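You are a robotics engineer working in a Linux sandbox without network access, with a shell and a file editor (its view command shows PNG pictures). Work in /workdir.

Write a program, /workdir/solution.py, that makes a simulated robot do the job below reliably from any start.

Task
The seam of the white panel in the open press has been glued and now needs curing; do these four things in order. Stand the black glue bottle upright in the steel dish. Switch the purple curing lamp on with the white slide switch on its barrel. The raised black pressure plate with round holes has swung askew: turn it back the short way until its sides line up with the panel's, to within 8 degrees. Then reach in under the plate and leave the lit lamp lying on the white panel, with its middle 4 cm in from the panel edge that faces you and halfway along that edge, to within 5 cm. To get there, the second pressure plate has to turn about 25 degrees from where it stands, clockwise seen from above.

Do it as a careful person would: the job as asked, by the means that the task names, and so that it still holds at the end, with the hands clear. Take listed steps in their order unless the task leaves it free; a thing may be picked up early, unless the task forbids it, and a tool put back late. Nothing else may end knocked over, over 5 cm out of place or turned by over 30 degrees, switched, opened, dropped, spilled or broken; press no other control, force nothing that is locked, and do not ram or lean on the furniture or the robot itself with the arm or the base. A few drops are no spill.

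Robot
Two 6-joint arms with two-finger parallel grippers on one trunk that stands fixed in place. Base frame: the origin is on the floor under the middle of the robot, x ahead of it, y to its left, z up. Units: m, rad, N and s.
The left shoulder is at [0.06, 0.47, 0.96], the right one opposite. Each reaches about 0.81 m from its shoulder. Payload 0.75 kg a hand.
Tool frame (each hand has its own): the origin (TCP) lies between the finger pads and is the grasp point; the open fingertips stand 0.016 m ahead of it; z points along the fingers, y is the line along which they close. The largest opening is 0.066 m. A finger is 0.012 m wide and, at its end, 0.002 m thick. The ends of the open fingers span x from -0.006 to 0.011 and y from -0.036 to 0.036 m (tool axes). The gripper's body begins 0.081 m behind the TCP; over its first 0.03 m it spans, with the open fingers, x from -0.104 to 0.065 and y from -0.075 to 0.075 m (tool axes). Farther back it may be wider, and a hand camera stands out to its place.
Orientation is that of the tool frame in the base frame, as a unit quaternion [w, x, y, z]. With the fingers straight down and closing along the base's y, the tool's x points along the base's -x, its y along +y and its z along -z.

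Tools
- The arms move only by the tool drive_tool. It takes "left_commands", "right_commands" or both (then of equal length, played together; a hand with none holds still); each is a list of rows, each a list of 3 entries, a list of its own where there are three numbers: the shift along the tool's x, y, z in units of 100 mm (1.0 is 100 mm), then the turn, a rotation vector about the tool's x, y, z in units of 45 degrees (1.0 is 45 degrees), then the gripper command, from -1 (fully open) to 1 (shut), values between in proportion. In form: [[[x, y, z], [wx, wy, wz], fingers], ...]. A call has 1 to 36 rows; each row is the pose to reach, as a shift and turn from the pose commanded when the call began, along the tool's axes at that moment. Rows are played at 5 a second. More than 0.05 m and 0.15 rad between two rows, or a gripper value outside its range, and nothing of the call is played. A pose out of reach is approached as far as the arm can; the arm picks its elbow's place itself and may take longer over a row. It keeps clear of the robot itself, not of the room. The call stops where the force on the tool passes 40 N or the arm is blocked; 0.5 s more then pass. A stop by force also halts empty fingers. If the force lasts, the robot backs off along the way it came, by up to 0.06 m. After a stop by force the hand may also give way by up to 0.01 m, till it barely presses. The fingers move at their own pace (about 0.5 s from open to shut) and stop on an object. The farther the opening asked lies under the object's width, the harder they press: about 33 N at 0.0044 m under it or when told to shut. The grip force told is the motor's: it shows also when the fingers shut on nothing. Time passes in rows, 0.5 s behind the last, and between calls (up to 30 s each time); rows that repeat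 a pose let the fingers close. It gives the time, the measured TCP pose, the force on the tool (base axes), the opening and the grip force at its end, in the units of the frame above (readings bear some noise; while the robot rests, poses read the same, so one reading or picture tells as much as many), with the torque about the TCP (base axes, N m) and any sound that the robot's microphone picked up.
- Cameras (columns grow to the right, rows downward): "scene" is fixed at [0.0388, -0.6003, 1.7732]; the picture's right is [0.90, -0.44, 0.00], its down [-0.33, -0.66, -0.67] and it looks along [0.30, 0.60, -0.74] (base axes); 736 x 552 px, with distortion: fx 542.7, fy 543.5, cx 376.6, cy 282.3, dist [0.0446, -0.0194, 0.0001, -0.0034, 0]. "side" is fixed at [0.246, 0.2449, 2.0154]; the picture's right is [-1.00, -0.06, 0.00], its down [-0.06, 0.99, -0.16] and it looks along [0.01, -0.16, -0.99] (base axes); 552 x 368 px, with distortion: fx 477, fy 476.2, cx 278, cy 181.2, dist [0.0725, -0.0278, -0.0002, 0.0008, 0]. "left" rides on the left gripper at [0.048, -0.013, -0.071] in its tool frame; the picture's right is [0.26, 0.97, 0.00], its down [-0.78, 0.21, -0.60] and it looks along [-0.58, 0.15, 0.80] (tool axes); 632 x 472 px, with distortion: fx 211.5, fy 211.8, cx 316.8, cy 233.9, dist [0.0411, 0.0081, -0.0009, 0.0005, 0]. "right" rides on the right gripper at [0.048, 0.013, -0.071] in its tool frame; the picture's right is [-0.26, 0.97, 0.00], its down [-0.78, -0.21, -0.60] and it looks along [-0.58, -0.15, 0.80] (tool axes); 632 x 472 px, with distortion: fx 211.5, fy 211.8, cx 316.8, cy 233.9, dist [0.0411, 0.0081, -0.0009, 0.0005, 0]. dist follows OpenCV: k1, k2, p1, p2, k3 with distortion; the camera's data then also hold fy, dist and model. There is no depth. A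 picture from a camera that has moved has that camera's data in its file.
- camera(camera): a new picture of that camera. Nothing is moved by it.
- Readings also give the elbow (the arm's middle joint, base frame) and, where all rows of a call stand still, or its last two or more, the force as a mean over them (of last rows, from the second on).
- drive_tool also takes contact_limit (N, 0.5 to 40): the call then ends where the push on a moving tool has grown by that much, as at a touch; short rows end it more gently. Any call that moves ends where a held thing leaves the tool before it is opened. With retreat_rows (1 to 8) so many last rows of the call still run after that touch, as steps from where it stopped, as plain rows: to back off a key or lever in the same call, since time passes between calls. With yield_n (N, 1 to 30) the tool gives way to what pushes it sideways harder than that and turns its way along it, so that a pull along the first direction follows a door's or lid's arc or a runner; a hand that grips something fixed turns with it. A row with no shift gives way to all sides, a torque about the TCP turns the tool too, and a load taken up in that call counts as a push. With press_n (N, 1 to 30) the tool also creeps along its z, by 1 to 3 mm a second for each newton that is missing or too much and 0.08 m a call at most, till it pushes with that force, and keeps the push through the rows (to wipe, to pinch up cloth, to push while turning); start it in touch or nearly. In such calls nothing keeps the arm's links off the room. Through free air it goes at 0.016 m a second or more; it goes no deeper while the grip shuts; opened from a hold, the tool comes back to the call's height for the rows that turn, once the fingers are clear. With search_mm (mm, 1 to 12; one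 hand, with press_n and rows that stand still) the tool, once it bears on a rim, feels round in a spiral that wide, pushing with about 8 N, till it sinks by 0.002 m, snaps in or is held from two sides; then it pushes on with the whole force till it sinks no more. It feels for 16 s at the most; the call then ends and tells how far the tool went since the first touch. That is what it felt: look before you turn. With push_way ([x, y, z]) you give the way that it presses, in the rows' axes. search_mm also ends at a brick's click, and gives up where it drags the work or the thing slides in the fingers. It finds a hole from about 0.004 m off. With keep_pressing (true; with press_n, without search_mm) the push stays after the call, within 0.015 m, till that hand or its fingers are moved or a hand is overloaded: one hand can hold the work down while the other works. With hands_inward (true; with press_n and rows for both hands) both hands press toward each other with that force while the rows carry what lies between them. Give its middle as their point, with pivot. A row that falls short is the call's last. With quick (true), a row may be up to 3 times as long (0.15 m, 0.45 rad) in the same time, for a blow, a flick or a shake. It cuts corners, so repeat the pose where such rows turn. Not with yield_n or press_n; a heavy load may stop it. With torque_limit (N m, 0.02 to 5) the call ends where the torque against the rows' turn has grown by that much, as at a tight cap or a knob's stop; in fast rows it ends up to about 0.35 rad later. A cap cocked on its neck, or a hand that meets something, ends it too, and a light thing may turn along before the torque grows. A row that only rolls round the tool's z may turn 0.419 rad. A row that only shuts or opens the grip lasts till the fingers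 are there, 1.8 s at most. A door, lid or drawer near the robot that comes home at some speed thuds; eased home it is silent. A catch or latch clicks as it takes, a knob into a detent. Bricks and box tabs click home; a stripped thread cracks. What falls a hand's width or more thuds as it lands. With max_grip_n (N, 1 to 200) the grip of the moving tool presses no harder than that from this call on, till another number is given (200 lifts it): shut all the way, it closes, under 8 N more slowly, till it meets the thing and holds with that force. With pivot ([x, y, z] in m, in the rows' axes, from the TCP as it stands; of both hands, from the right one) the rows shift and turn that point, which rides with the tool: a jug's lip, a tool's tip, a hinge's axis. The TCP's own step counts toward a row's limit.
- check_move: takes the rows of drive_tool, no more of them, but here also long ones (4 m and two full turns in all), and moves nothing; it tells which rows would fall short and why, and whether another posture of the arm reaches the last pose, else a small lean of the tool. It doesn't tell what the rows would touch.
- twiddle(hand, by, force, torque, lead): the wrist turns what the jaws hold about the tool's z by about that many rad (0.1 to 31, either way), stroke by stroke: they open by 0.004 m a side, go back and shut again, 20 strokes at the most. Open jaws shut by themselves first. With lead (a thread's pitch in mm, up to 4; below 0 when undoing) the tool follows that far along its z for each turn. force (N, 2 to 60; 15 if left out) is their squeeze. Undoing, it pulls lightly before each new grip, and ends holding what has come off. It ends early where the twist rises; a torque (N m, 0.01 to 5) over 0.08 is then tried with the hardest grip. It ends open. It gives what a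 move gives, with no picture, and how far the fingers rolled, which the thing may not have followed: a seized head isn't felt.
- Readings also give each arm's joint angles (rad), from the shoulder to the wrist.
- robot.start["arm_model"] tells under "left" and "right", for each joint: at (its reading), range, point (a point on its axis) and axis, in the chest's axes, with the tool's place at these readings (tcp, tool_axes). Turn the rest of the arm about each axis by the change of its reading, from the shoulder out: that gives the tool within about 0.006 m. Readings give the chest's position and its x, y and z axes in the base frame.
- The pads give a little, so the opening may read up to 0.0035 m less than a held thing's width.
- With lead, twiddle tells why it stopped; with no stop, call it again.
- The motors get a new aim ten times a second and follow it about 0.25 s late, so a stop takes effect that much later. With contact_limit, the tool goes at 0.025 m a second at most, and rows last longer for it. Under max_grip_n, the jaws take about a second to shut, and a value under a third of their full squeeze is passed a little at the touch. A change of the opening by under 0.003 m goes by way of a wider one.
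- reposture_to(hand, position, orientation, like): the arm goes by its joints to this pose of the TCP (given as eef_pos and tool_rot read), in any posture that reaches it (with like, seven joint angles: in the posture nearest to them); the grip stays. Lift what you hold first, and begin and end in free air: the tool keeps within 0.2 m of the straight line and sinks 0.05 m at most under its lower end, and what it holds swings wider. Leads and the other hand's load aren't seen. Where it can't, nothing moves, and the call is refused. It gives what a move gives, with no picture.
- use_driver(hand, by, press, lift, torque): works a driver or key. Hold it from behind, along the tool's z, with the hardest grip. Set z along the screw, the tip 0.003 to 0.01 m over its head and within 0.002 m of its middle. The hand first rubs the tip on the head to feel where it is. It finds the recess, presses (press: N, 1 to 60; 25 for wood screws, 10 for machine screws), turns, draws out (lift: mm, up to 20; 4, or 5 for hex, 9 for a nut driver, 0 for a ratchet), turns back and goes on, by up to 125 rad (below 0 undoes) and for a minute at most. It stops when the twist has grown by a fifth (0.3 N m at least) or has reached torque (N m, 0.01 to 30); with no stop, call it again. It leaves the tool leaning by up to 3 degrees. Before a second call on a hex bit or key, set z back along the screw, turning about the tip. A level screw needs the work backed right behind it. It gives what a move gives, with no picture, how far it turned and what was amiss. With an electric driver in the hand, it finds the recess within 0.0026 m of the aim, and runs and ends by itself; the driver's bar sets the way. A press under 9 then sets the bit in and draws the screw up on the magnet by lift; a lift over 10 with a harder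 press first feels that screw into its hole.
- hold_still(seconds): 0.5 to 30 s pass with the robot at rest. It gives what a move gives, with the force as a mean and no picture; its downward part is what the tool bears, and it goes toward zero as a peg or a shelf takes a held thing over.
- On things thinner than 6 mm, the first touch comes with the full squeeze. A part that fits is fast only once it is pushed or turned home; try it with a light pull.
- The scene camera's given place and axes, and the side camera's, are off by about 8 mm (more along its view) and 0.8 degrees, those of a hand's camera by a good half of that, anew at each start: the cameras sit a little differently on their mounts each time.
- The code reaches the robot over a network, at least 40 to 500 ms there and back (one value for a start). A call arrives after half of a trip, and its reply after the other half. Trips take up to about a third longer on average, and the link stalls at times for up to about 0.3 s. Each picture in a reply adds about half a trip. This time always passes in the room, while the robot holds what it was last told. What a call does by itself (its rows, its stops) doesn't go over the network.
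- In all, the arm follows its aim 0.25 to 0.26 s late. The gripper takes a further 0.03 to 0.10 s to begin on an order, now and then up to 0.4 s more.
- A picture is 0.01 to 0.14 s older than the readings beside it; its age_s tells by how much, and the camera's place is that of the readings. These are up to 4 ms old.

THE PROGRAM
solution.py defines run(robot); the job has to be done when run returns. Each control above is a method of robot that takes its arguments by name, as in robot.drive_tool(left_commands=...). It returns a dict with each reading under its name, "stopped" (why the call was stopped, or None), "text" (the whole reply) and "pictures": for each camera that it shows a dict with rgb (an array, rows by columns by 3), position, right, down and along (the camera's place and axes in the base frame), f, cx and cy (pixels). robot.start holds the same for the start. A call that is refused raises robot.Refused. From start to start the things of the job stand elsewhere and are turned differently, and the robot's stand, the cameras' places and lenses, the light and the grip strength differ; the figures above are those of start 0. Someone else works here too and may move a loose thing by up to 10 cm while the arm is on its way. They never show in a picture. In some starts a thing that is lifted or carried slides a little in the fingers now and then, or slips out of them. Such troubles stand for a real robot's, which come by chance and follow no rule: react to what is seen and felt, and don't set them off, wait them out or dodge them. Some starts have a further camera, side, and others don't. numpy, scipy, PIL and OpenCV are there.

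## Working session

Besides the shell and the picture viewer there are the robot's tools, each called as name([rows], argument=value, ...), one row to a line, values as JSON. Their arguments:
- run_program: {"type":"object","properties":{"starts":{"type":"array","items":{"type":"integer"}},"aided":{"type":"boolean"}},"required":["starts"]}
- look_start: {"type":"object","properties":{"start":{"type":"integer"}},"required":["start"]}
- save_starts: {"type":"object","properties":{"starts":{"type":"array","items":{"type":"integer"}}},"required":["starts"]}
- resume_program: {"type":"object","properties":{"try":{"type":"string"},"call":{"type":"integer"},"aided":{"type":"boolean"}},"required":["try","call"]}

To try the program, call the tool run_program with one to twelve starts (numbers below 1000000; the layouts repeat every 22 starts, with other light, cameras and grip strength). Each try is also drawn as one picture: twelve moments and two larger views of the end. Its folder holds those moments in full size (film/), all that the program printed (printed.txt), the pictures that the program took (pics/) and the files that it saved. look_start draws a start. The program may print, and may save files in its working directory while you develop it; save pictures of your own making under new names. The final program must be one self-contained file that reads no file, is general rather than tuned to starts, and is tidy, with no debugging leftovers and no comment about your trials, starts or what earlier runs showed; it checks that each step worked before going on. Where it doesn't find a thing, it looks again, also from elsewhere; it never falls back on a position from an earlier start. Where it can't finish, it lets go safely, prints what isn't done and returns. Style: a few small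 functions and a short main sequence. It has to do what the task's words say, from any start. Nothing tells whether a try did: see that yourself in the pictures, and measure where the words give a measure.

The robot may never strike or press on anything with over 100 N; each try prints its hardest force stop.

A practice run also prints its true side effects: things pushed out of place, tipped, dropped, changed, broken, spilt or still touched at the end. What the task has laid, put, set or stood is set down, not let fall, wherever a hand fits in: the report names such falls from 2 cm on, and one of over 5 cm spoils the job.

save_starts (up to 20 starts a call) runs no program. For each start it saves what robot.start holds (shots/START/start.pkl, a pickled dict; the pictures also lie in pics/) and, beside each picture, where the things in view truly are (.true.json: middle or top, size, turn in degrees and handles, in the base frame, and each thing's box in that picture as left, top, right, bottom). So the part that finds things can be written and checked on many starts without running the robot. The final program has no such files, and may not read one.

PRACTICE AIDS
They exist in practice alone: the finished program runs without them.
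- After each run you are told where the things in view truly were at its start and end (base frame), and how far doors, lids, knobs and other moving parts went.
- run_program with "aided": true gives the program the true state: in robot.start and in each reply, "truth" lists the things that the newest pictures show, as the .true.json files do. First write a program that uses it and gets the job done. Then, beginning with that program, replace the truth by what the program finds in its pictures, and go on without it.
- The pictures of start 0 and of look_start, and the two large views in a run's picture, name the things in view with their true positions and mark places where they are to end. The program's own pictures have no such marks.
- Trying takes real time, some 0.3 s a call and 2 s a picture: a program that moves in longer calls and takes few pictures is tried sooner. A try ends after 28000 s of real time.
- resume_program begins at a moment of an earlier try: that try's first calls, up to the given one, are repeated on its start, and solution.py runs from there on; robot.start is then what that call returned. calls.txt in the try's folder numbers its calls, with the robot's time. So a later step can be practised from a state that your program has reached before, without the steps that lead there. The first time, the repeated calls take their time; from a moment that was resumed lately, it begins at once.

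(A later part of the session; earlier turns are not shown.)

run_program(starts=[27,29,31,32,34,35,36,37,42,46])

```text
start 27: the program ran to its end; ended at 358 s after 197 calls; force stops 0; side effects: none; picture: runs/020_start27/film.png
truly, at the start (base frame, m): glue bottle middle [0.271, 0.14, 0.861], turned 99.0 degrees; kitting dish middle [0.401, 0.392, 0.821], turned -88.0 degrees; curing lamp switch middle [0.356, -0.1, 0.83], slid to 0.0 (shut 0.0, open 0.008); second pressure plate middle [0.504, 0.043, 1.109], turned to 25.0 degrees (shut 0.0, open 360.0); curing lamp middle [0.358, -0.092, 0.813], turned -108.0 degrees; finished cover panel middle [0.504, 0.043, 0.981], turned 0.0 degrees; second full-turn button middle [0.532, 0.519, 1.223], slid to -0.0 (shut 0.0, open 0.004); second speed switch middle [0.54, 0.604, 1.227], turned to 90.0 degrees (shut 0.0, open 90.0); lid middle [0.271, 0.14, 0.918], turned 99.0 degrees
truly, at the end (base frame, m): glue bottle middle [0.404, 0.393, 0.875], turned 171.0 degrees; kitting dish middle [0.401, 0.392, 0.821], turned -88.0 degrees; curing lamp switch middle [0.424, 0.044, 1.016], slid to 0.008 (shut 0.0, open 0.008); second pressure plate middle [0.504, 0.043, 1.109], turned to -0.3 degrees (shut 0.0, open 360.0); curing lamp middle [0.408, 0.044, 0.999], turned 0.0 degrees; finished cover panel middle [0.504, 0.043, 0.981], turned 0.0 degrees; lid middle [0.404, 0.393, 0.932], turned 171.0 degrees; second full-turn button middle [0.532, 0.519, 1.223], slid to -0.0 (shut 0.0, open 0.004); second back lifting shoe middle [0.504, 0.183, 0.968], slid to -0.0 (shut 0.0, open 0.022); second speed switch middle [0.54, 0.604, 1.227], turned to 90.0 degrees (shut 0.0, open 90.0);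 second left lifting shoe middle [0.364, 0.043, 0.968], slid to -0.0 (shut 0.0, open 0.022); second press ram middle [0.502, 0.043, 1.217], slid to 0.11 (shut -0.008, open 0.11); second front lifting shoe middle [0.504, -0.097, 0.968], slid to -0.0 (shut 0.0, open 0.022); second turntable middle [0.504, 0.043, 0.944], turned to 0.0 degrees (shut 0.0, open 360.0)
truly, parts that move: curing lamp switch slides from 0 (shut) to 8 (open) mm: 0 at the start, 0 to 8 on the way, 8 at the end; second pressure plate turns from 0 (shut) to 360 (open) degrees: 25 at the start, -0.3 to 25 on the way, -0.3 at the end; second full-turn button slides from 0 (shut) to 4 (open) mm: -0 at the start, -0 to -0 on the way, -0 at the end; second speed switch turns from 0 (shut) to 90 (open) degrees: 90 at the start, 90 to 90 on the way, 90 at the end; second left lifting shoe slides from 0 (shut) to 22 (open) mm: -0 at the start, -0 to -0 on the way, -0 at the end; second press ram slides from -8 (shut) to 110 (open) mm: 110 at the start, 110 to 110 on the way, 110 at the end; second turntable turns from 0 (shut) to 360 (open) degrees: 0 at the start, 0 to 0 on the way, 0 at the end; second back lifting shoe slides from 0 (shut) to 22 (open) mm: -0 at the start, -0 to -0 on the way, -0 at the end
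Setback: the thing is not in front of the hand.

start 29: the program ran to its end; ended at 532 s after 237 calls; force stops 0; side effects: none; picture: runs/020_start29/film.png
truly, at the start (base frame, m): glue bottle middle [0.436, 0.089, 0.861], turned 43.0 degrees; kitting dish middle [0.39, 0.264, 0.821], turned 115.0 degrees; curing lamp switch middle [0.247, -0.154, 0.83], slid to 0.0 (shut 0.0, open 0.008); second pressure plate middle [0.504, -0.057, 1.109], turned to 25.0 degrees (shut 0.0, open 360.0); curing lamp middle [0.249, -0.146, 0.813], turned -103.0 degrees; finished cover panel middle [0.504, -0.057, 0.981], turned 0.0 degrees; lid middle [0.436, 0.089, 0.918], turned 43.0 degrees; second back lifting shoe middle [0.504, 0.083, 0.968], slid to -0.0 (shut 0.0, open 0.022)
truly, at the end (base frame, m): glue bottle middle [0.389, 0.27, 0.875], turned 46.0 degrees; kitting dish middle [0.39, 0.264, 0.821], turned 115.0 degrees; curing lamp switch middle [0.428, -0.055, 1.016], slid to 0.008 (shut 0.0, open 0.008); second pressure plate middle [0.504, -0.057, 1.109], turned to 2.8 degrees (shut 0.0, open 360.0); curing lamp middle [0.412, -0.055, 0.999], turned 1.0 degrees; finished cover panel middle [0.504, -0.057, 0.981], turned 0.0 degrees; lid middle [0.389, 0.27, 0.932], turned 46.0 degrees; second front lifting shoe middle [0.504, -0.197, 0.968], slid to -0.0 (shut 0.0, open 0.022); second left lifting shoe middle [0.364, -0.057, 0.968], slid to -0.0 (shut 0.0, open 0.022); second press ram middle [0.502, -0.057, 1.217], slid to 0.11 (shut -0.008, open 0.11); second back lifting shoe middle [0.504, 0.083, 0.968], slid to -0.0 (shut 0.0, open 0.022); second turntable middle [0.504, -0.057, 0.944], turned to 0.0 degrees (shut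 0.0, open 360.0)
truly, parts that move: curing lamp switch slides from 0 (shut) to 8 (open) mm: 0 at the start, 0 to 8 on the way, 8 at the end; second pressure plate turns from 0 (shut) to 360 (open) degrees: 25 at the start, 2.5 to 25 on the way, 2.8 at the end; second back lifting shoe slides from 0 (shut) to 22 (open) mm: -0 at the start, -0 to -0 on the way, -0 at the end; second left lifting shoe slides from 0 (shut) to 22 (open) mm: -0 at the start, -0 to -0 on the way, -0 at the end; second press ram slides from -8 (shut) to 110 (open) mm: 110 at the start, 110 to 110 on the way, 110 at the end; second turntable turns from 0 (shut) to 360 (open) degrees: 0 at the start, 0 to 0 on the way, 0 at the end; second front lifting shoe slides from 0 (shut) to 22 (open) mm: -0 at the start, -0 to -0 on the way, -0 at the end; second emergency stop slides from 0 (shut) to 7 (open) mm: 0 at the start, 0 to 0 on the way, 0 at the end
Setback: the thing has been moved.
Setback: the thing has slipped from its grip.
Setback: the thing is not in front of the hand.
Setback: the thing is not in front of the hand.
Setback: the thing is not in front of the hand.
Setback: the thing is not in front of the hand.
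Setback: the thing is not in front of the hand.
Setback: the thing is not in front of the hand.
Setback: the thing is not in front of the hand.

start 31: the program ran to its end; ended at 1763 s after 342 calls; force stops 0; side effects: none; picture: runs/020_start31/film.png
truly, at the start (base frame, m): glue bottle middle [0.25, 0.035, 0.861], turned 86.0 degrees; kitting dish middle [0.354, 0.173, 0.821], turned -103.0 degrees; curing lamp switch middle [0.332, -0.181, 0.83], slid to 0.0 (shut 0.0, open 0.008); second pressure plate middle [0.504, -0.207, 1.109], turned to 25.0 degrees (shut 0.0, open 360.0); curing lamp middle [0.324, -0.18, 0.813], turned -6.0 degrees; finished cover panel middle [0.504, -0.207, 0.981], turned 0.0 degrees; second speed switch middle [0.54, 0.354, 1.227], turned to 90.0 degrees (shut 0.0, open 90.0); second front lifting shoe middle [0.504, -0.347, 0.968], slid to -0.0 (shut 0.0, open 0.022); second full-turn button middle [0.532, 0.269, 1.223], slid to -0.0 (shut 0.0, open 0.004); second left lifting shoe middle [0.364, -0.207, 0.968], slid to -0.0 (shut 0.0, open 0.022); second press ram middle [0.502, -0.207, 1.217], slid to 0.11 (shut -0.008, open 0.11); second turntable middle [0.504, -0.207, 0.944], turned to 0.0 degrees (shut 0.0, open 360.0)
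truly, at the end (base frame, m): glue bottle middle [0.309, 0.096, 0.861], turned 129.0 degrees; kitting dish middle [0.354, 0.173, 0.821], turned -103.0 degrees; curing lamp switch middle [0.332, -0.181, 0.83], slid to 0.0 (shut 0.0, open 0.008); second pressure plate middle [0.504, -0.207, 1.109], turned to 25.0 degrees (shut 0.0, open 360.0); curing lamp middle [0.324, -0.18, 0.813], turned -6.0 degrees; finished cover panel middle [0.504, -0.207, 0.981], turned 0.0 degrees; second left lifting shoe middle [0.364, -0.207, 0.968], slid to -0.0 (shut 0.0, open 0.022); second speed switch middle [0.54, 0.354, 1.227], turned to 90.0 degrees (shut 0.0, open 90.0); second full-turn button middle [0.532, 0.269, 1.223], slid to -0.0 (shut 0.0, open 0.004); second press ram middle [0.502, -0.207, 1.217], slid to 0.11 (shut -0.008, open 0.11); second front lifting shoe middle [0.504, -0.347, 0.968], slid to -0.0 (shut 0.0, open 0.022); second turntable middle [0.504, -0.207, 0.944], turned to 0.0 degrees (shut 0.0, open 360.0); lid middle [0.335, 0.111, 0.909], turned 129.0 degrees; second back lifting shoe middle [0.504, -0.067, 0.968], slid to -0.0 (shut 0.0, open 0.022)
truly, parts that move: curing lamp switch slides from 0 (shut) to 8 (open) mm: 0 at the start, 0 to 0 on the way, 0 at the end; second pressure plate turns from 0 (shut) to 360 (open) degrees: 25 at the start, 25 to 25 on the way, 25 at the end; second speed switch turns from 0 (shut) to 90 (open) degrees: 90 at the start, 90 to 90 on the way, 90 at the end; second front lifting shoe slides from 0 (shut) to 22 (open) mm: -0 at the start, -0 to -0 on the way, -0 at the end; second full-turn button slides from 0 (shut) to 4 (open) mm: -0 at the start, -0 to -0 on the way, -0 at the end; second left lifting shoe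 slides from 0 (shut) to 22 (open) mm: -0 at the start, -0 to -0 on the way, -0 at the end; second press ram slides from -8 (shut) to 110 (open) mm: 110 at the start, 110 to 110 on the way, 110 at the end; second turntable turns from 0 (shut) to 360 (open) degrees: 0 at the start, 0 to 0 on the way, 0 at the end
Setback: the thing has slipped from its grip.
Setback: a thing is nowhere to be seen.
Setback: a thing is nowhere to be seen.
Setback: a thing is nowhere to be seen.
Setback: a thing is nowhere to be seen.
Setback: a thing is nowhere to be seen.
Setback: a thing is nowhere to be seen.
Setback: a thing is nowhere to be seen.
Setback: a thing is nowhere to be seen.
Setback: a thing is nowhere to be seen.
Not done: standing the glue bottle in the dish; switching the lamp on; lining the plate up with the panel; laying the lamp on the panel

start 32: the program ran to its end; ended at 333 s after 199 calls; force stops 0; side effects: none; picture: runs/020_start32/film.png
truly, at the start (base frame, m): glue bottle middle [0.316, 0.072, 0.861], turned -59.0 degrees; kitting dish middle [0.428, 0.228, 0.821], turned 101.0 degrees; curing lamp switch middle [0.242, -0.024, 0.83], slid to 0.0 (shut 0.0, open 0.008); second pressure plate middle [0.504, -0.007, 1.109], turned to 25.0 degrees (shut 0.0, open 360.0); curing lamp middle [0.241, -0.032, 0.813], turned 82.0 degrees; finished cover panel middle [0.504, -0.007, 0.981], turned 0.0 degrees; second front lifting shoe middle [0.504, -0.147, 0.968], slid to -0.0 (shut 0.0, open 0.022); second back lifting shoe middle [0.504, 0.133, 0.968], slid to -0.0 (shut 0.0, open 0.022)
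truly, at the end (base frame, m): glue bottle middle [0.427, 0.228, 0.875], turned -49.0 degrees; kitting dish middle [0.428, 0.228, 0.821], turned 101.0 degrees; curing lamp switch middle [0.428, -0.006, 1.016], slid to 0.008 (shut 0.0, open 0.008); second pressure plate middle [0.504, -0.007, 1.109], turned to 1.5 degrees (shut 0.0, open 360.0); curing lamp middle [0.412, -0.006, 0.999], turned 0.0 degrees; finished cover panel middle [0.504, -0.007, 0.981], turned 0.0 degrees; lid middle [0.427, 0.228, 0.932], turned -49.0 degrees; second front lifting shoe middle [0.504, -0.147, 0.968], slid to -0.0 (shut 0.0, open 0.022); second back lifting shoe middle [0.504, 0.133, 0.968], slid to -0.0 (shut 0.0, open 0.022); second left lifting shoe middle [0.364, -0.007, 0.968], slid to -0.0 (shut 0.0, open 0.022); second press ram middle [0.502, -0.007, 1.217], slid to 0.11 (shut -0.008, open 0.11)
truly, parts that move: curing lamp switch slides from 0 (shut) to 8 (open) mm: 0 at the start, 0 to 8 on the way, 8 at the end; second pressure plate turns from 0 (shut) to 360 (open) degrees: 25 at the start, 1.5 to 25 on the way, 1.5 at the end; second front lifting shoe slides from 0 (shut) to 22 (open) mm: -0 at the start, -0 to -0 on the way, -0 at the end; second back lifting shoe slides from 0 (shut) to 22 (open) mm: -0 at the start, -0 to -0 on the way, -0 at the end; second left lifting shoe slides from 0 (shut) to 22 (open) mm: -0 at the start, -0 to -0 on the way, -0 at the end; second press ram slides from -8 (shut) to 110 (open) mm: 110 at the start, 110 to 110 on the way, 110 at the end; second turntable turns from 0 (shut) to 360 (open) degrees: 0 at the start, 0 to 0 on the way, 0 at the end
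Setback: the thing has slipped from its grip.

start 34: the program ran to its end; ended at 314 s after 171 calls; force stops 0; side effects: none; picture: runs/020_start34/film.png
truly, at the start (base frame, m): glue bottle middle [0.266, 0.112, 0.861], turned 33.0 degrees; kitting dish middle [0.389, 0.327, 0.821], turned -125.0 degrees; curing lamp switch middle [0.314, -0.108, 0.83], slid to 0.0 (shut 0.0, open 0.008); second pressure plate middle [0.504, -0.007, 1.109], turned to 25.0 degrees (shut 0.0, open 360.0); curing lamp middle [0.321, -0.111, 0.813], turned 150.0 degrees; finished cover panel middle [0.504, -0.007, 0.981], turned 0.0 degrees; second front lifting shoe middle [0.504, -0.147, 0.968], slid to -0.0 (shut 0.0, open 0.022); lid middle [0.266, 0.112, 0.918], turned 33.0 degrees; second back lifting shoe middle [0.504, 0.133, 0.968], slid to -0.0 (shut 0.0, open 0.022)
truly, at the end (base frame, m): glue bottle middle [0.392, 0.325, 0.875], turned 81.0 degrees; kitting dish middle [0.389, 0.327, 0.821], turned -125.0 degrees; curing lamp switch middle [0.427, -0.007, 1.016], slid to 0.008 (shut 0.0, open 0.008); second pressure plate middle [0.504, -0.007, 1.109], turned to 1.1 degrees (shut 0.0, open 360.0); curing lamp middle [0.411, -0.008, 0.999], turned 0.0 degrees; finished cover panel middle [0.504, -0.007, 0.981], turned 0.0 degrees; lid middle [0.392, 0.325, 0.932], turned 81.0 degrees; second front lifting shoe middle [0.504, -0.147, 0.968], slid to -0.0 (shut 0.0, open 0.022); second back lifting shoe middle [0.504, 0.133, 0.968], slid to -0.0 (shut 0.0, open 0.022); second left lifting shoe middle [0.364, -0.007, 0.968], slid to -0.0 (shut 0.0, open 0.022); second press ram middle [0.502, -0.007, 1.217], slid to 0.11 (shut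 -0.008, open 0.11)
truly, parts that move: curing lamp switch slides from 0 (shut) to 8 (open) mm: 0 at the start, 0 to 8 on the way, 8 at the end; second pressure plate turns from 0 (shut) to 360 (open) degrees: 25 at the start, 1.1 to 25 on the way, 1.1 at the end; second front lifting shoe slides from 0 (shut) to 22 (open) mm: -0 at the start, -0 to -0 on the way, -0 at the end; second back lifting shoe slides from 0 (shut) to 22 (open) mm: -0 at the start, -0 to -0 on the way, -0 at the end; second left lifting shoe slides from 0 (shut) to 22 (open) mm: -0 at the start, -0 to -0 on the way, -0 at the end; second press ram slides from -8 (shut) to 110 (open) mm: 110 at the start, 110 to 110 on the way, 110 at the end; second turntable turns from 0 (shut) to 360 (open) degrees: 0 at the start, 0 to 0 on the way, -0 at the end

start 35: the program ran to its end; ended at 792 s after 416 calls; force stops 1, the hardest at 40 N; side effects: none; picture: runs/020_start35/film.png
truly, at the start (base frame, m): glue bottle middle [0.438, -0.019, 0.861], turned 63.0 degrees; kitting dish middle [0.372, 0.203, 0.821], turned -14.0 degrees; curing lamp switch middle [0.357, -0.149, 0.83], slid to 0.0 (shut 0.0, open 0.008); second pressure plate middle [0.554, -0.157, 1.109], turned to 25.0 degrees (shut 0.0, open 360.0); curing lamp middle [0.363, -0.155, 0.813], turned 140.0 degrees; finished cover panel middle [0.554, -0.157, 0.981], turned 0.0 degrees; second zero button middle [0.582, 0.489, 1.223], slid to -0.0 (shut 0.0, open 0.004); second speed switch middle [0.59, 0.404, 1.227], turned to 90.0 degrees (shut 0.0, open 90.0); second full-turn button middle [0.582, 0.319, 1.223], slid to -0.0 (shut 0.0, open 0.004); second front lifting shoe middle [0.554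, -0.297, 0.968], slid to -0.0 (shut 0.0, open 0.022); second left lifting shoe middle [0.414, -0.157, 0.968], slid to -0.0 (shut 0.0, open 0.022); second press ram middle [0.552, -0.157, 1.217], slid to 0.11 (shut -0.008, open 0.11)
truly, at the end (base frame, m): glue bottle middle [0.371, 0.207, 0.875], turned 73.0 degrees; kitting dish middle [0.372, 0.207, 0.821], turned -13.0 degrees; curing lamp switch middle [0.473, -0.158, 1.016], slid to 0.008 (shut 0.0, open 0.008); second pressure plate middle [0.554, -0.157, 1.109], turned to 0.1 degrees (shut 0.0, open 360.0); curing lamp middle [0.457, -0.158, 0.999], turned 1.0 degrees; finished cover panel middle [0.554, -0.157, 0.981], turned 0.0 degrees; lid middle [0.371, 0.207, 0.932], turned 73.0 degrees; second left lifting shoe middle [0.414, -0.157, 0.968], slid to -0.0 (shut 0.0, open 0.022); second full-turn button middle [0.582, 0.319, 1.223], slid to -0.0 (shut 0.0, open 0.004); second speed switch middle [0.59, 0.404, 1.227], turned to 90.0 degrees (shut 0.0, open 90.0); second front lifting shoe middle [0.554, -0.297, 0.968], slid to -0.0 (shut 0.0, open 0.022); second zero button middle [0.582, 0.489, 1.223], slid to -0.0 (shut 0.0, open 0.004); second press ram middle [0.552, -0.157, 1.217], slid to 0.11 (shut -0.008, open 0.11); second turntable middle [0.554, -0.157, 0.944], turned to -0.0 degrees (shut 0.0, open 360.0)
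truly, parts that move: curing lamp switch slides from 0 (shut) to 8 (open) mm: 0 at the start, 0 to 8 on the way, 8 at the end; second pressure plate turns from 0 (shut) to 360 (open) degrees: 25 at the start, -3.5 to 25 on the way, 0.1 at the end; second zero button slides from 0 (shut) to 4 (open) mm: -0 at the start, -0 to -0 on the way, -0 at the end; second speed switch turns from 0 (shut) to 90 (open) degrees: 90 at the start, 90 to 90 on the way, 90 at the end; second full-turn button slides from 0 (shut) to 4 (open) mm: -0 at the start, -0 to -0 on the way, -0 at the end; second front lifting shoe slides from 0 (shut) to 22 (open) mm: -0 at the start, -0 to -0 on the way, -0 at the end; second left lifting shoe slides from 0 (shut) to 22 (open) mm: -0 at the start, -0 to -0 on the way, -0 at the end; second press ram slides from -8 (shut) to 110 (open) mm: 110 at the start, 110 to 110 on the way, 110 at the end
Setback: the thing does not get to its place.
Setback: the thing has been moved.
Setback: the right arm was stopped: stopped in row 1 (right hand): the force on the tool passed its limit at 40 N (the readings are from after the stop); the commanded pose is now the measured one.

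start 36: the program ran to its end; ended at 299 s after 175 calls; force stops 0; side effects: none; picture: runs/020_start36/film.png
truly, at the start (base frame, m): glue bottle middle [0.324, 0.119, 0.861], turned -12.0 degrees; kitting dish middle [0.368, 0.303, 0.821], turned 156.0 degrees; curing lamp switch middle [0.339, -0.05, 0.83], slid to 0.0 (shut 0.0, open 0.008); second pressure plate middle [0.554, -0.007, 1.109], turned to 25.0 degrees (shut 0.0, open 360.0); curing lamp middle [0.345, -0.056, 0.813], turned 134.0 degrees; finished cover panel middle [0.554, -0.007, 0.981], turned 0.0 degrees; second full-turn button middle [0.582, 0.469, 1.223], slid to -0.0 (shut 0.0, open 0.004); second speed switch middle [0.59, 0.554, 1.227], turned to 90.0 degrees (shut 0.0, open 90.0); lid middle [0.324, 0.119, 0.918], turned -12.0 degrees
truly, at the end (base frame, m): glue bottle middle [0.369, 0.305, 0.875], turned 14.0 degrees; kitting dish middle [0.368, 0.303, 0.821], turned 156.0 degrees; curing lamp switch middle [0.474, -0.005, 1.016], slid to 0.008 (shut 0.0, open 0.008); second pressure plate middle [0.554, -0.007, 1.109], turned to 2.0 degrees (shut 0.0, open 360.0); curing lamp middle [0.458, -0.004, 0.999], turned 0.0 degrees; finished cover panel middle [0.554, -0.007, 0.981], turned 0.0 degrees; lid middle [0.369, 0.305, 0.932], turned 14.0 degrees; second full-turn button middle [0.582, 0.469, 1.223], slid to -0.0 (shut 0.0, open 0.004); second speed switch middle [0.59, 0.554, 1.227], turned to 90.0 degrees (shut 0.0, open 90.0); second front lifting shoe middle [0.554, -0.147, 0.968], slid to -0.0 (shut 0.0, open 0.022); second back lifting shoe middle [0.554, 0.133, 0.968], slid to -0.0 (shut 0.0, open 0.022); second left lifting shoe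 middle [0.414, -0.007, 0.968], slid to -0.0 (shut 0.0, open 0.022)
truly, parts that move: curing lamp switch slides from 0 (shut) to 8 (open) mm: 0 at the start, 0 to 8 on the way, 8 at the end; second pressure plate turns from 0 (shut) to 360 (open) degrees: 25 at the start, 2 to 25 on the way, 2 at the end; second full-turn button slides from 0 (shut) to 4 (open) mm: -0 at the start, -0 to -0 on the way, -0 at the end; second speed switch turns from 0 (shut) to 90 (open) degrees: 90 at the start, 90 to 90 on the way, 90 at the end; second back lifting shoe slides from 0 (shut) to 22 (open) mm: -0 at the start, -0 to -0 on the way, -0 at the end; second left lifting shoe slides from 0 (shut) to 22 (open) mm: -0 at the start, -0 to -0 on the way, -0 at the end; second front lifting shoe slides from 0 (shut) to 22 (open) mm: -0 at the start, -0 to -0 on the way, -0 at the end; second turntable turns from 0 (shut) to 360 (open) degrees: 0 at the start, 0 to 0 on the way, -0 at the end

start 37: the program ran to its end; ended at 346 s after 196 calls; force stops 0; side effects: none; picture: runs/020_start37/film.png
truly, at the start (base frame, m): glue bottle middle [0.247, 0.172, 0.861], turned -144.0 degrees; kitting dish middle [0.416, 0.306, 0.821], turned 103.0 degrees; curing lamp switch middle [0.304, -0.088, 0.83], slid to 0.0 (shut 0.0, open 0.008); second pressure plate middle [0.504, -0.007, 1.109], turned to 25.0 degrees (shut 0.0, open 360.0); curing lamp middle [0.31, -0.093, 0.813], turned 140.0 degrees; finished cover panel middle [0.504, -0.007, 0.981], turned 0.0 degrees; lid middle [0.247, 0.172, 0.918], turned -144.0 degrees; second front lifting shoe middle [0.504, -0.147, 0.968], slid to -0.0 (shut 0.0, open 0.022); second back lifting shoe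 middle [0.504, 0.133, 0.968], slid to -0.0 (shut 0.0, open 0.022)
truly, at the end (base frame, m): glue bottle middle [0.417, 0.306, 0.875], turned -33.0 degrees; kitting dish middle [0.417, 0.307, 0.821], turned 104.0 degrees; curing lamp switch middle [0.428, -0.005, 1.016], slid to 0.008 (shut 0.0, open 0.008); second pressure plate middle [0.504, -0.007, 1.109], turned to 0.9 degrees (shut 0.0, open 360.0); curing lamp middle [0.412, -0.005, 0.999], turned 0.0 degrees; finished cover panel middle [0.504, -0.007, 0.981], turned 0.0 degrees; lid middle [0.417, 0.306, 0.932], turned -33.0 degrees; second front lifting shoe middle [0.504, -0.147, 0.968], slid to -0.0 (shut 0.0, open 0.022); second back lifting shoe middle [0.504, 0.133, 0.968], slid to -0.0 (shut 0.0, open 0.022); second left lifting shoe middle [0.364, -0.007, 0.968], slid to -0.0 (shut 0.0, open 0.022); second press ram middle [0.502, -0.007, 1.217], slid to 0.11 (shut -0.008, open 0.11)
truly, parts that move: curing lamp switch slides from 0 (shut) to 8 (open) mm: 0 at the start, 0 to 8 on the way, 8 at the end; second pressure plate turns from 0 (shut) to 360 (open) degrees: 25 at the start, 0.9 to 25 on the way, 0.9 at the end; second front lifting shoe slides from 0 (shut) to 22 (open) mm: -0 at the start, -0 to -0 on the way, -0 at the end; second back lifting shoe slides from 0 (shut) to 22 (open) mm: -0 at the start, -0 to -0 on the way, -0 at the end; second left lifting shoe slides from 0 (shut) to 22 (open) mm: -0 at the start, -0 to -0 on the way, -0 at the end; second press ram slides from -8 (shut) to 110 (open) mm: 110 at the start, 110 to 110 on the way, 110 at the end; second turntable turns from 0 (shut) to 360 (open) degrees: 0 at the start, 0 to 0 on the way, 0 at the end; second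 right lifting shoe slides from 0 (shut) to 22 (open) mm: -0 at the start, -0 to -0 on the way, -0 at the end
Setback: the thing has slipped from its grip.

start 42: the program ran to its end; ended at 365 s after 180 calls; force stops 0; side effects: none; picture: runs/020_start42/film.png
truly, at the start (base frame, m): glue bottle middle [0.425, 0.029, 0.861], turned 38.0 degrees; kitting dish middle [0.456, 0.178, 0.821], turned 90.0 degrees; curing lamp switch middle [0.285, -0.088, 0.83], slid to 0.0 (shut 0.0, open 0.008); second pressure plate middle [0.504, -0.107, 1.109], turned to 25.0 degrees (shut 0.0, open 360.0); curing lamp middle [0.29, -0.081, 0.813], turned -122.0 degrees; finished cover panel middle [0.504, -0.107, 0.981], turned 0.0 degrees; second speed switch middle [0.54, 0.454, 1.227], turned to 90.0 degrees (shut 0.0, open 90.0); second full-turn button middle [0.532, 0.369, 1.223], slid to -0.0 (shut 0.0, open 0.004); second front lifting shoe middle [0.504, -0.247, 0.968], slid to -0.0 (shut 0.0, open 0.022); second left lifting shoe middle [0.364, -0.107, 0.968], slid to -0.0 (shut 0.0, open 0.022); second press ram middle [0.502, -0.107, 1.217], slid to 0.11 (shut -0.008, open 0.11)
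truly, at the end (base frame, m): glue bottle middle [0.445, 0.17, 0.875], turned 80.0 degrees; kitting dish middle [0.44, 0.17, 0.821], turned 77.0 degrees; curing lamp switch middle [0.422, -0.104, 1.016], slid to 0.008 (shut 0.0, open 0.008); second pressure plate middle [0.504, -0.107, 1.109], turned to -0.6 degrees (shut 0.0, open 360.0); curing lamp middle [0.406, -0.104, 0.999], turned 2.0 degrees; finished cover panel middle [0.504, -0.107, 0.981], turned 0.0 degrees; second full-turn button middle [0.532, 0.369, 1.223], slid to -0.0 (shut 0.0, open 0.004); second speed switch middle [0.54, 0.454, 1.227], turned to 90.0 degrees (shut 0.0, open 90.0); second front lifting shoe middle [0.504, -0.247, 0.968], slid to -0.0 (shut 0.0, open 0.022); second left lifting shoe middle [0.364, -0.107, 0.968], slid to -0.0 (shut 0.0, open 0.022); lid middle [0.445, 0.17, 0.932], turned 80.0 degrees; second press ram middle [0.502, -0.107, 1.217], slid to 0.11 (shut -0.008, open 0.11); second turntable middle [0.504, -0.107, 0.944], turned to 0.0 degrees (shut 0.0, open 360.0); second back lifting shoe middle [0.504, 0.033, 0.968], slid to -0.0 (shut 0.0, open 0.022)
truly, parts that move: curing lamp switch slides from 0 (shut) to 8 (open) mm: 0 at the start, 0 to 8 on the way, 8 at the end; second pressure plate turns from 0 (shut) to 360 (open) degrees: 25 at the start, -0.6 to 25 on the way, -0.6 at the end; second speed switch turns from 0 (shut) to 90 (open) degrees: 90 at the start, 90 to 90 on the way, 90 at the end; second full-turn button slides from 0 (shut) to 4 (open) mm: -0 at the start, -0 to -0 on the way, -0 at the end; second front lifting shoe slides from 0 (shut) to 22 (open) mm: -0 at the start, -0 to -0 on the way, -0 at the end; second left lifting shoe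 slides from 0 (shut) to 22 (open) mm: -0 at the start, -0 to -0 on the way, -0 at the end; second press ram slides from -8 (shut) to 110 (open) mm: 110 at the start, 110 to 110 on the way, 110 at the end; second back lifting shoe slides from 0 (shut) to 22 (open) mm: -0 at the start, -0 to -0 on the way, -0 at the end

start 46: the program ran to its end; ended at 365 s after 182 calls; force stops 0; side effects: none; picture: runs/020_start46/film.png
truly, at the start (base frame, m): glue bottle middle [0.383, 0.091, 0.861], turned 29.0 degrees; kitting dish middle [0.36, 0.246, 0.821], turned 152.0 degrees; curing lamp switch middle [0.307, -0.053, 0.83], slid to 0.0 (shut 0.0, open 0.008); second pressure plate middle [0.504, -0.057, 1.109], turned to 25.0 degrees (shut 0.0, open 360.0); curing lamp middle [0.304, -0.046, 0.813], turned -67.0 degrees; finished cover panel middle [0.504, -0.057, 0.981], turned 0.0 degrees; second front lifting shoe middle [0.504, -0.197, 0.968], slid to -0.0 (shut 0.0, open 0.022); lid middle [0.383, 0.091, 0.918], turned 29.0 degrees; second back lifting shoe middle [0.504, 0.083, 0.968], slid to -0.0 (shut 0.0, open 0.022)
truly, at the end (base frame, m): glue bottle middle [0.358, 0.24, 0.875], turned 30.0 degrees; kitting dish middle [0.36, 0.246, 0.821], turned 152.0 degrees; curing lamp switch middle [0.422, -0.056, 1.016], slid to 0.008 (shut 0.0, open 0.008); second pressure plate middle [0.504, -0.057, 1.109], turned to 1.0 degrees (shut 0.0, open 360.0); curing lamp middle [0.406, -0.056, 0.999], turned 0.0 degrees; finished cover panel middle [0.504, -0.057, 0.981], turned 0.0 degrees; lid middle [0.358, 0.24, 0.932], turned 30.0 degrees; second front lifting shoe middle [0.504, -0.197, 0.968], slid to -0.0 (shut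 0.0, open 0.022); second left lifting shoe middle [0.364, -0.057, 0.968], slid to -0.0 (shut 0.0, open 0.022); second press ram middle [0.502, -0.057, 1.217], slid to 0.11 (shut -0.008, open 0.11); second back lifting shoe middle [0.504, 0.083, 0.968], slid to -0.0 (shut 0.0, open 0.022); second turntable middle [0.504, -0.057, 0.944], turned to 0.0 degrees (shut 0.0, open 360.0)
truly, parts that move: curing lamp switch slides from 0 (shut) to 8 (open) mm: 0 at the start, 0 to 8 on the way, 8 at the end; second pressure plate turns from 0 (shut) to 360 (open) degrees: 25 at the start, -0.4 to 25 on the way, 1 at the end; second front lifting shoe slides from 0 (shut) to 22 (open) mm: -0 at the start, -0 to -0 on the way, -0 at the end; second back lifting shoe slides from 0 (shut) to 22 (open) mm: -0 at the start, -0 to -0 on the way, -0 at the end; second left lifting shoe slides from 0 (shut) to 22 (open) mm: -0 at the start, -0 to -0 on the way, -0 at the end; second press ram slides from -8 (shut) to 110 (open) mm: 110 at the start, 110 to 110 on the way, 110 at the end; second turntable turns from 0 (shut) to 360 (open) degrees: 0 at the start, 0 to 0 on the way, 0 at the end; second right lifting shoe slides from 0 (shut) to 22 (open) mm: -0 at the start, -0 to -0 on the way, -0 at the end
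```

```bash
cd /workdir && cat dev/rp.py; python dev/ev.py 020; head -90 runs/020_start31/say.txt | cut -c1-150
```

```text
# rp.py RUN i j k ... : overlay of the program's belief on its hand views
from mock import *
import pickle
from mont import mont
g=load('p6_find.py','dbg.py');globals().update(g)
BODY=dict(press=PRESS,stand=STAND,plate=PLATE,lamp=LAMP,bottle=BOTTLE,dish=DISH)
def views(run):
    st,L=pickle.load(open(f'/workdir/runs/{run}/log.pkl','rb'));V=[]
    for e in L:
        if e[0]=='camera': pic=e[2]['pictures'][e[1]['camera']]
        elif e[0]=='view':
            v=View(pic);v.name=e[1];v.pose=e[2];v.places={BODY[k]:f for k,f in e[4].items()};v.held=e[5] and (BODY[e[5][0]],e[5][1]);v.tool=e[6]
            v.hiders=list(zip([FINGER,OTHER_FINGER,FINGER,OTHER_FINGER,PALM,LENS,FOREARM,UPPER_ARM],[f for _,f in e[3]]));V.append(v)
    return V
def wire(v,scene,sc=2,gam=.55):
    im=cv2.resize((255*np.clip(v.rgb/1.1,0,1)**gam).astype(np.uint8),None,fx=sc,fy=sc,interpolation=cv2.INTER_CUBIC)
    for b,f in scene:
        P=apply(inv(v.pose)@f,b.points);k=P[:,2]>.02
        if b is PRESS: k&=~np.isnan(b.shades[b.part])
        for u,i in zip((v.pixels(P[k])+.5)*sc-.5,b.part[k]):
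            if abs(u).max()<5000: cv2.circle(im,(int(u[0]),int(u[1])),1,[(255,0,0),(0,255,0),(0,160,255),(255,255,0),(255,0,255)][i%5],-1)
    return im
if __name__=='__main__':
    V=views(sys.argv[1]);I=[int(a) for a in sys.argv[2:]]
    mont([wire(V[i],list(V[i].places.items())+V[i].hiders[:2]+([V[i].held] if V[i].held else [])) for i in I],'/workdir/m0.png',2 if len(I)<=4 else 3,800 if len(I)<=4 else 600,1)
020_start27 43 F32 dn0.9/13 dn1.3/13 sw0.02 dn2.3/20 sw0.94 sw0.94 27:lamp[70, -25, -3] dn2.3/13 dn0.4/21 | big 
020_start29 64 F29 dn-47.7/17 dn-5./16 sw0.06 dn-1.4/24 sw0.95 sw0.95 dn-0.2/15 | big 
020_start31 118 F26 2:bottle[-17, 113, 0] 3:dish[-18, 92, 0] dn-30.2/13 10:dish[10, -52, 0] 14:dish[-26, -6, 0] 15:lamp[1, -50, 0] 16:dish[22, 64, 0] 18:lamp[-1, 53, 0] 22:dish[14, -58, 0] 25:lamp[7, -49, 6] 32:lamp[-6, 42, 7] 34:dish[0, 20, 0] 35:dish[8, 34, 0] 37:lamp[-8, -13, -7] 38:dish[-46, -34, 0] 39:lamp[-59, 9, 2] 42:lamp[68, -3, 4] 48:lamp[-17, -8, 1] 48:dish[18, 20, 0] 49:lamp[16, -9, -1] 50:dish[22, -8, 0] 53:lamp[-4, 18, -2] 59:dish[0, 18, 0] | big 15:17.0/80/0.52 34:16.6/196/0.57 35:18.0/82/0.59 50:18.8/138/0.63 59:13.3/71/0.58 62:25.0/159/0.63 63:11.3/96/0.61 70:17.1/230/0.67 71:22.4/75/0.62 72:9.4/124/0.65 74:22.7/182/0.7 75:11.7/106/0.6 82:13.6/233/0.67 83:17.1/85/0.65 86:15.5/130/0.58 94:12.7/215/0.65 95:21.1/90/0.65 98:17.8/161/0.63 106:9.8/226/0.65 107:12.5/82/0.62 110:13.8/157/0.65
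020_start32 39 F37 dn-60.8/14 dn3.9/14 sw0.07 dn0.9/26 sw0.91 sw0.91 dn0.1/20 dn0.8/11 | big 13:10.3/79/0.66
020_start34 34 F28 dn0.7/10 sw0.08 dn-0.9/20 sw0.94 sw0.94 dn-1.2/20 dn0.2/13 | big 
020_start35 77 F35 dn16.2/10 dn16.7/10 dn15.8/13 dn16.7/11 dn16.8/13 dn16.5/12 dn15.1/12 dn16.5/17 dn15./20 dn15.1/23 dn14.8/23 dn14.6/26 dn13.9/27 dn13.4/28 dn0./30 dn0.8/13 44:lamp[-21, 77, -4] sw0.02 dn7.8/25 sw0.75 dn5.8/19 sw0.92 sw0.92 sw0.92 dn-0.7/15 dn-0.1/11 | big 55:16.5/279/0.82 57:15.0/201/0.79
020_start36 35 F28 dn1.3/13 sw0.08 dn-0.5/19 sw0.89 sw0.89 19:bottle[-17, 1, 3] dn-2.4/15 dn0.2/10 | big 
020_start37 40 F28 dn-22.2/14 dn1.3/12 sw0.17 dn-1.3/23 sw0.91 sw0.91 dn1.1/15 dn1./12 | big 14:10.2/71/0.56
020_start42 35 F28 dn2.3/14 sw0.1 dn-2.9/19 sw0.89 sw0.89 dn1.3/20 dn-0./14 | big 
020_start46 36 F27 dn1./16 sw0.05 dn-1.7/22 sw0.96 sw0.96 dn-4.1/9 dn-0.6/14 | big 9:12.1/139/0.75
PRINT STEP finding the press
press 221.92 [0.5, -0.21] 25.0
route 0.029 3
look 0 l [-0.227  0.525  1.163] [-49.  77. -22.] d 43.9 6.4 143 0.7
    lamp [-1, -2, -7, -8, -8, -11, -16, -18]
    lamp []
    dish 0.82 [-0.13, 0.29] 0.91
  seen dish [-0.132  0.292  0.8  ] 0.0 1.0
    bottle 7 [33, 31, 30, 26, 19, 15, 15]
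  seen bottle [-0.236  0.131  0.8  ] 0.0 1.0
    plate 0 25.0
look 1 r [-0.236 -0.148  1.151] [33. 82.  6.] d 1.4 1.5 291 0.86
    lamp [63, 58, 58, 56, 56, 52, 49, 48]
    lamp []
    dish 0.41 [-0.02, -0.24] 0.18
    bottle 1 []
    plate 56 24.9
  seen plate [0. 0. 0.] 24.9 1.0
PRINT STEP standing the glue bottle in the dish
look 2 r [-0.292  0.038  1.05 ] [59. 66. -1.] d 2.5 0.2 150 0.84
    lamp [50, 48, 47, 45, 43, 41, 40, 39]
    lamp []
    dish 0.45 [0.11, 0.35] 0.2
    bottle 1 []
    bottle 7 [45, 44, 44, 43, 41, 41, 40]
  seen bottle [-0.253  0.244  0.8  ] 0.0 1.0
    plate 6 24.7
route 0.029 5
look 3 r [-0.17   0.23   0.984] [60. 65.  0.] d 2.9 0.3 59 0.57
    lamp []
    lamp []
    dish 0.94 [-0.15, 0.38] 0.82
  seen dish [-0.15   0.384  0.8  ] 0.0 1.0
    bottle 1 []
    plate 0 24.9
route 0.029 3
look 4 r [-0.312  0.155  0.985] [-20.  50.  -1.] d 1.4 0.4 267 0.8
    lamp [80, 80, 80, 79, 26, 26, 25, 24]
  seen lamp [-0.181  0.027  0.8  ] -6.0 1.0
    dish 0.49 [-0.05, 0.04] 0.36
    bottle 1 [35]
  seen bottle [-0.252  0.242  0.802] 0.0 1.0
    plate 49 24.5
  seen plate [0. 0. 0.] 24.5 1.0
roll 0 0 nan
route 0.029 4
plan right 36 [-0.252  0.242  0.876] [20. 40.  0.] to [-0.15   0.384  0.814] 36
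route 0.029 3
look 5 r [-0.315  0.202  0.943] [ 8. 45.  8.] d 1.2 0.1 183 0.87
    lamp [121, 33]
  seen lamp [-0.18   0.026  0.799] -5.7 1.0
    dish 0.72 [-0.15, 0.38] 0.91
  seen dish [-0.152  0.376  0.8  ] 0.0 1.0
    bottle 1 [-15]
    bottle 7 [-6, -9, -18, -20, -35, -39, -40]
    bottle 7 [-15, -65]
    plate 39 24.0
roll 0 0 nan
look 6 r [-0.295  0.226  0.916] [20. 40.  0.] d 0.3 0.2 81 0.8
    lamp [54, 25]
  seen lamp [-0.179  0.027  0.799] -5.7 1.0
    dish 0.61 [-0.15, 0.38] 0.7
  seen dish [-0.154  0.378  0.8  ] 0.0 1.0
    bottle 1 [41]
  seen bottle [-0.255  0.244  0.802] 0.0 1.0
    plate 17 24.6
roll 0 -9 nan
settle 1 1.4 [ 2. 11.  7.  3.  4.  4.]
settle 1 1.4 [ 2. 11.  7.  3.  4.  4.]
grip 0.0447
look 7 r [-0.254  0.244  0.877] [20. 40. -1.] d 1.0 0.1 46 1.0
hand [-37.0, -17.6] [3.2, -2.3, 4.0, 0.5, -4.5, -0.7]
    lamp []
    dish 0.48 [-0.15, 0.37] 0.46
    plate 6 24.0
route 0.029 4
look 8 r [-0.218  0.31   0.966] [29. 43. -0.] d 1.8 0.2 54 0.83
PRINT Setback: the thing has slipped from its grip.
look 9 r [-0.217  0.311  0.967] [29. 43.  0.] d 0.2 0.0 54 0.84
down [  0.1  -0.1 -30.2] 13
route 0.029 3
look 10 l [-0.268  0.395  1.054] [-59.  65.   1.] d 0.0 0.0 85 0.24
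    lamp []
    dish 0.72 [-0.14, 0.33] 0.74
  seen dish [-0.144  0.326  0.8  ] 0.0 1.0
    bottle 1 [-56]
    bottle 7 [19, 15, 14, 9, 5, 5, 3]
    bottle 7 []
    plate -1 24.6
route 0.029 3
```

View /workdir/runs/020_start31/film.png

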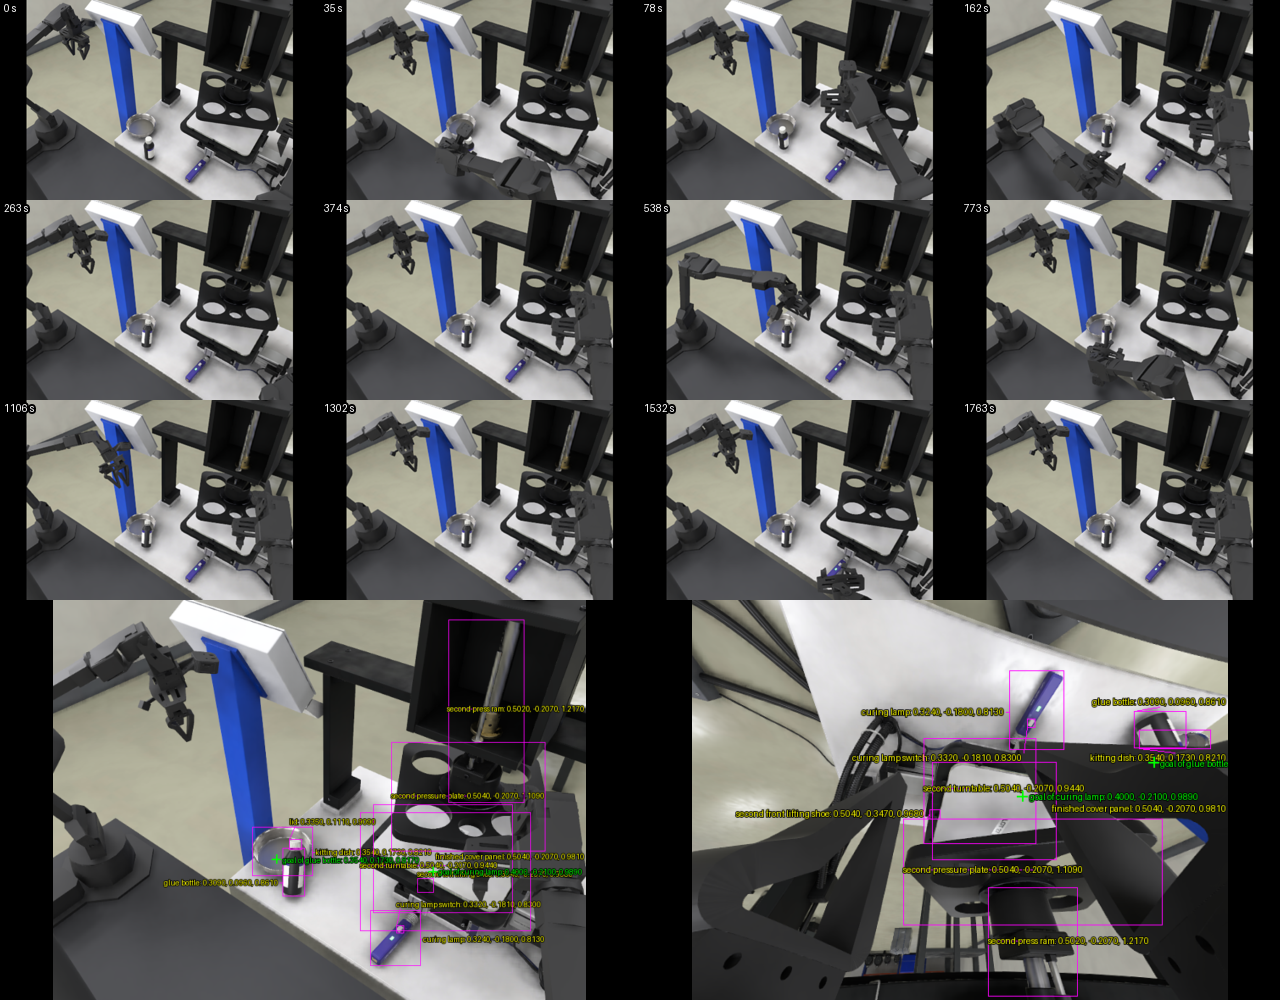

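```bash
cd /workdir/dev && export OMP_NUM_THREADS=1 OPENBLAS_NUM_THREADS=1 && python rp.py 020_start31 0 7 8 10; grep "^look.* l " ../runs/020_start31/say.txt | head -30; cat mock.py dl.py
```

```text
look 0 l [-0.227  0.525  1.163] [-49.  77. -22.] d 43.9 6.4 143 0.7
look 10 l [-0.268  0.395  1.054] [-59.  65.   1.] d 0.0 0.0 85 0.24
look 11 l [-0.317  0.271  0.917] [  21.   35. -179.] d 0.0 0.0 25 0.16
look 12 l [-0.048  0.297  0.944] [-41.  65.  -0.] d 0.0 0.0 32 0.21
look 13 l [-0.278  0.034  0.917] [ -40.   35. -180.] d 0.0 0.0 94 0.42
look 14 l [-0.233  0.236  1.027] [ 19.  65. 180.] d 0.0 0.0 50 0.25
look 15 l [-0.338  0.094  0.974] [  -1.   33. -179.] d 17.0 3.0 80 0.52
look 22 l [-0.268  0.395  1.05 ] [-58.  66.   1.] d 0.0 0.0 157 0.47
look 23 l [-0.314  0.272  0.912] [  22.   35. -178.] d 0.0 0.0 42 0.29
look 24 l [-0.049  0.297  0.943] [-40.  66.   1.] d 0.0 0.0 54 0.39
look 25 l [-0.28   0.033  0.918] [-40.  35. 180.] d 0.0 0.0 97 0.46
look 26 l [-0.23   0.237  1.025] [  20.   65. -180.] d 0.0 0.0 48 0.24
look 27 l [-0.338  0.104  0.962] [   1.   36. -179.] d 1.2 0.4 75 0.64
look 34 l [-0.272  0.404  1.04 ] [-57.  67.   3.] d 16.6 2.7 196 0.57
look 35 l [-0.324  0.287  0.911] [  25.   33. -175.] d 18.0 3.5 82 0.59
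look 36 l [-0.194  0.268  0.959] [   0.   35. -179.] d 0.0 0.0 57 0.31
look 37 l [-0.281  0.031  0.918] [-40.  35. 180.] d 0.0 0.0 86 0.41
look 38 l [-0.136  0.329  0.975] [-99.  65.   1.] d 0.0 0.0 49 0.2
look 39 l [-0.233  0.156  1.029] [ -39.   65. -180.] d 0.0 0.0 70 0.34
look 46 l [-0.269  0.395  1.055] [-59.  65.   1.] d 0.0 0.0 83 0.23
look 47 l [-0.313  0.274  0.909] [  22.   35. -177.] d 2.1 0.3 91 0.63
look 48 l [-0.148  0.221  1.001] [ 19.  50. 180.] d 0.0 0.0 49 0.28
look 49 l [-0.273  0.029  0.916] [ -39.   34. -179.] d 7.0 1.9 131 0.6
look 50 l [-0.121  0.311  0.955] [-92.  63.   7.] d 18.8 3.3 138 0.63
look 51 l [-0.18   0.201  0.954] [-79.  50.   1.] d 0.0 0.0 110 0.44
look 58 l [-0.271  0.395  1.064] [-60.  64.   1.] d 6.6 1.0 204 0.58
look 59 l [-0.327  0.28   0.907] [  24.   35. -175.] d 13.3 1.6 71 0.58
look 60 l [-0.19   0.273  0.954] [   1.   33. -179.] d 7.4 1.8 111 0.59
look 61 l [-0.28   0.032  0.919] [-40.  35. 180.] d 0.0 0.0 90 0.43
look 62 l [-0.145  0.379  0.973] [-72.  48.   7.] d 25.0 4.1 159 0.63
import sys,copy,json,time
import numpy as np
from data import start
def load(*files):
    g={}
    exec(compile(''.join(open('/workdir/dev/'+f).read() for f in ('p1_geom.py','p2_model.py','p3_vision.py','p4_kin.py','p5_arm.py')+files),'/workdir/solution.py','exec'),g);return g
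class Mock:
    class Refused(Exception): pass
    def __init__(s,g,n):
        s.g=g;s.start=start(n);s.start['truth']=json.load(open(f'/workdir/shots/{n}/pics/000_scene.true.json'))['things']
        s.r={k:v for k,v in s.start.items() if k not in('pictures','truth')};s.r['stopped']=None;s.rows=0;s.calls=0
    def drive_tool(s,**k):
        g=s.g;s.calls+=1
        for h,m in(('left',-1),('right',1)):
            if h+'_commands' in k:
                sg=np.array([m,1,1,m,1,m]);T=g['links'](np.delete(s.r[h+'_joint angles'],2)*sg)[2];p=np.eye(4)
                assert len(k[h+'_commands'])<=36
                for a,b,c in k[h+'_commands']:
                    D=g['pose'](np.array(a)/10,np.array(b)*np.pi/4);d=g['pose_vector'](np.linalg.inv(p)@D);p=D;s.rows+=1
                    assert np.linalg.norm(d[:3])<.05 and np.linalg.norm(d[3:])<.15,d
                s.r[h+'_joint angles']=list(np.insert(g['solve'](T@D)*sg,2,0));s.r[h+'_opening']=(1-c)*.033
        return dict(s.r)
    def camera(s,camera): return dict(pictures=s.start['pictures'])
# dl.py RUN text before after : drive calls around say lines containing text
import pickle,sys,numpy as np
np.set_printoptions(linewidth=220,suppress=True,precision=3)
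st,L=pickle.load(open(f'/workdir/runs/{sys.argv[1]}/log.pkl','rb'));b,a=int(sys.argv[3]),int(sys.argv[4])
idx=[i for i,e in enumerate(L) if e[0]=='say' and sys.argv[2] in e[1]]
show=sorted({j for i in idx for j in range(max(0,i-b),min(len(L),i+a+1))})
for j in show:
    c=L[j]
    if c[0]=='drive_tool':
        h='right' if 'right_commands' in c[1] else 'left';rows=c[1][h+'_commands'];r=c[2]
        print(j,h[0],len(rows),np.round(np.array(rows[0][0])*100,1),np.round(np.array(rows[-1][0])*100,1),np.round(np.array(rows[-1][1])*45,1),round(rows[-1][2],2),'|',r['t'],r[h+'_eef_pos'],r[h+'_contact_force'],r[h+'_opening'],np.delete(r[h+'_joint angles'],2),r['stopped'] and 'STOP')
    elif c[0]=='say': print(j,c[1][:150].replace('\n',' '))
```

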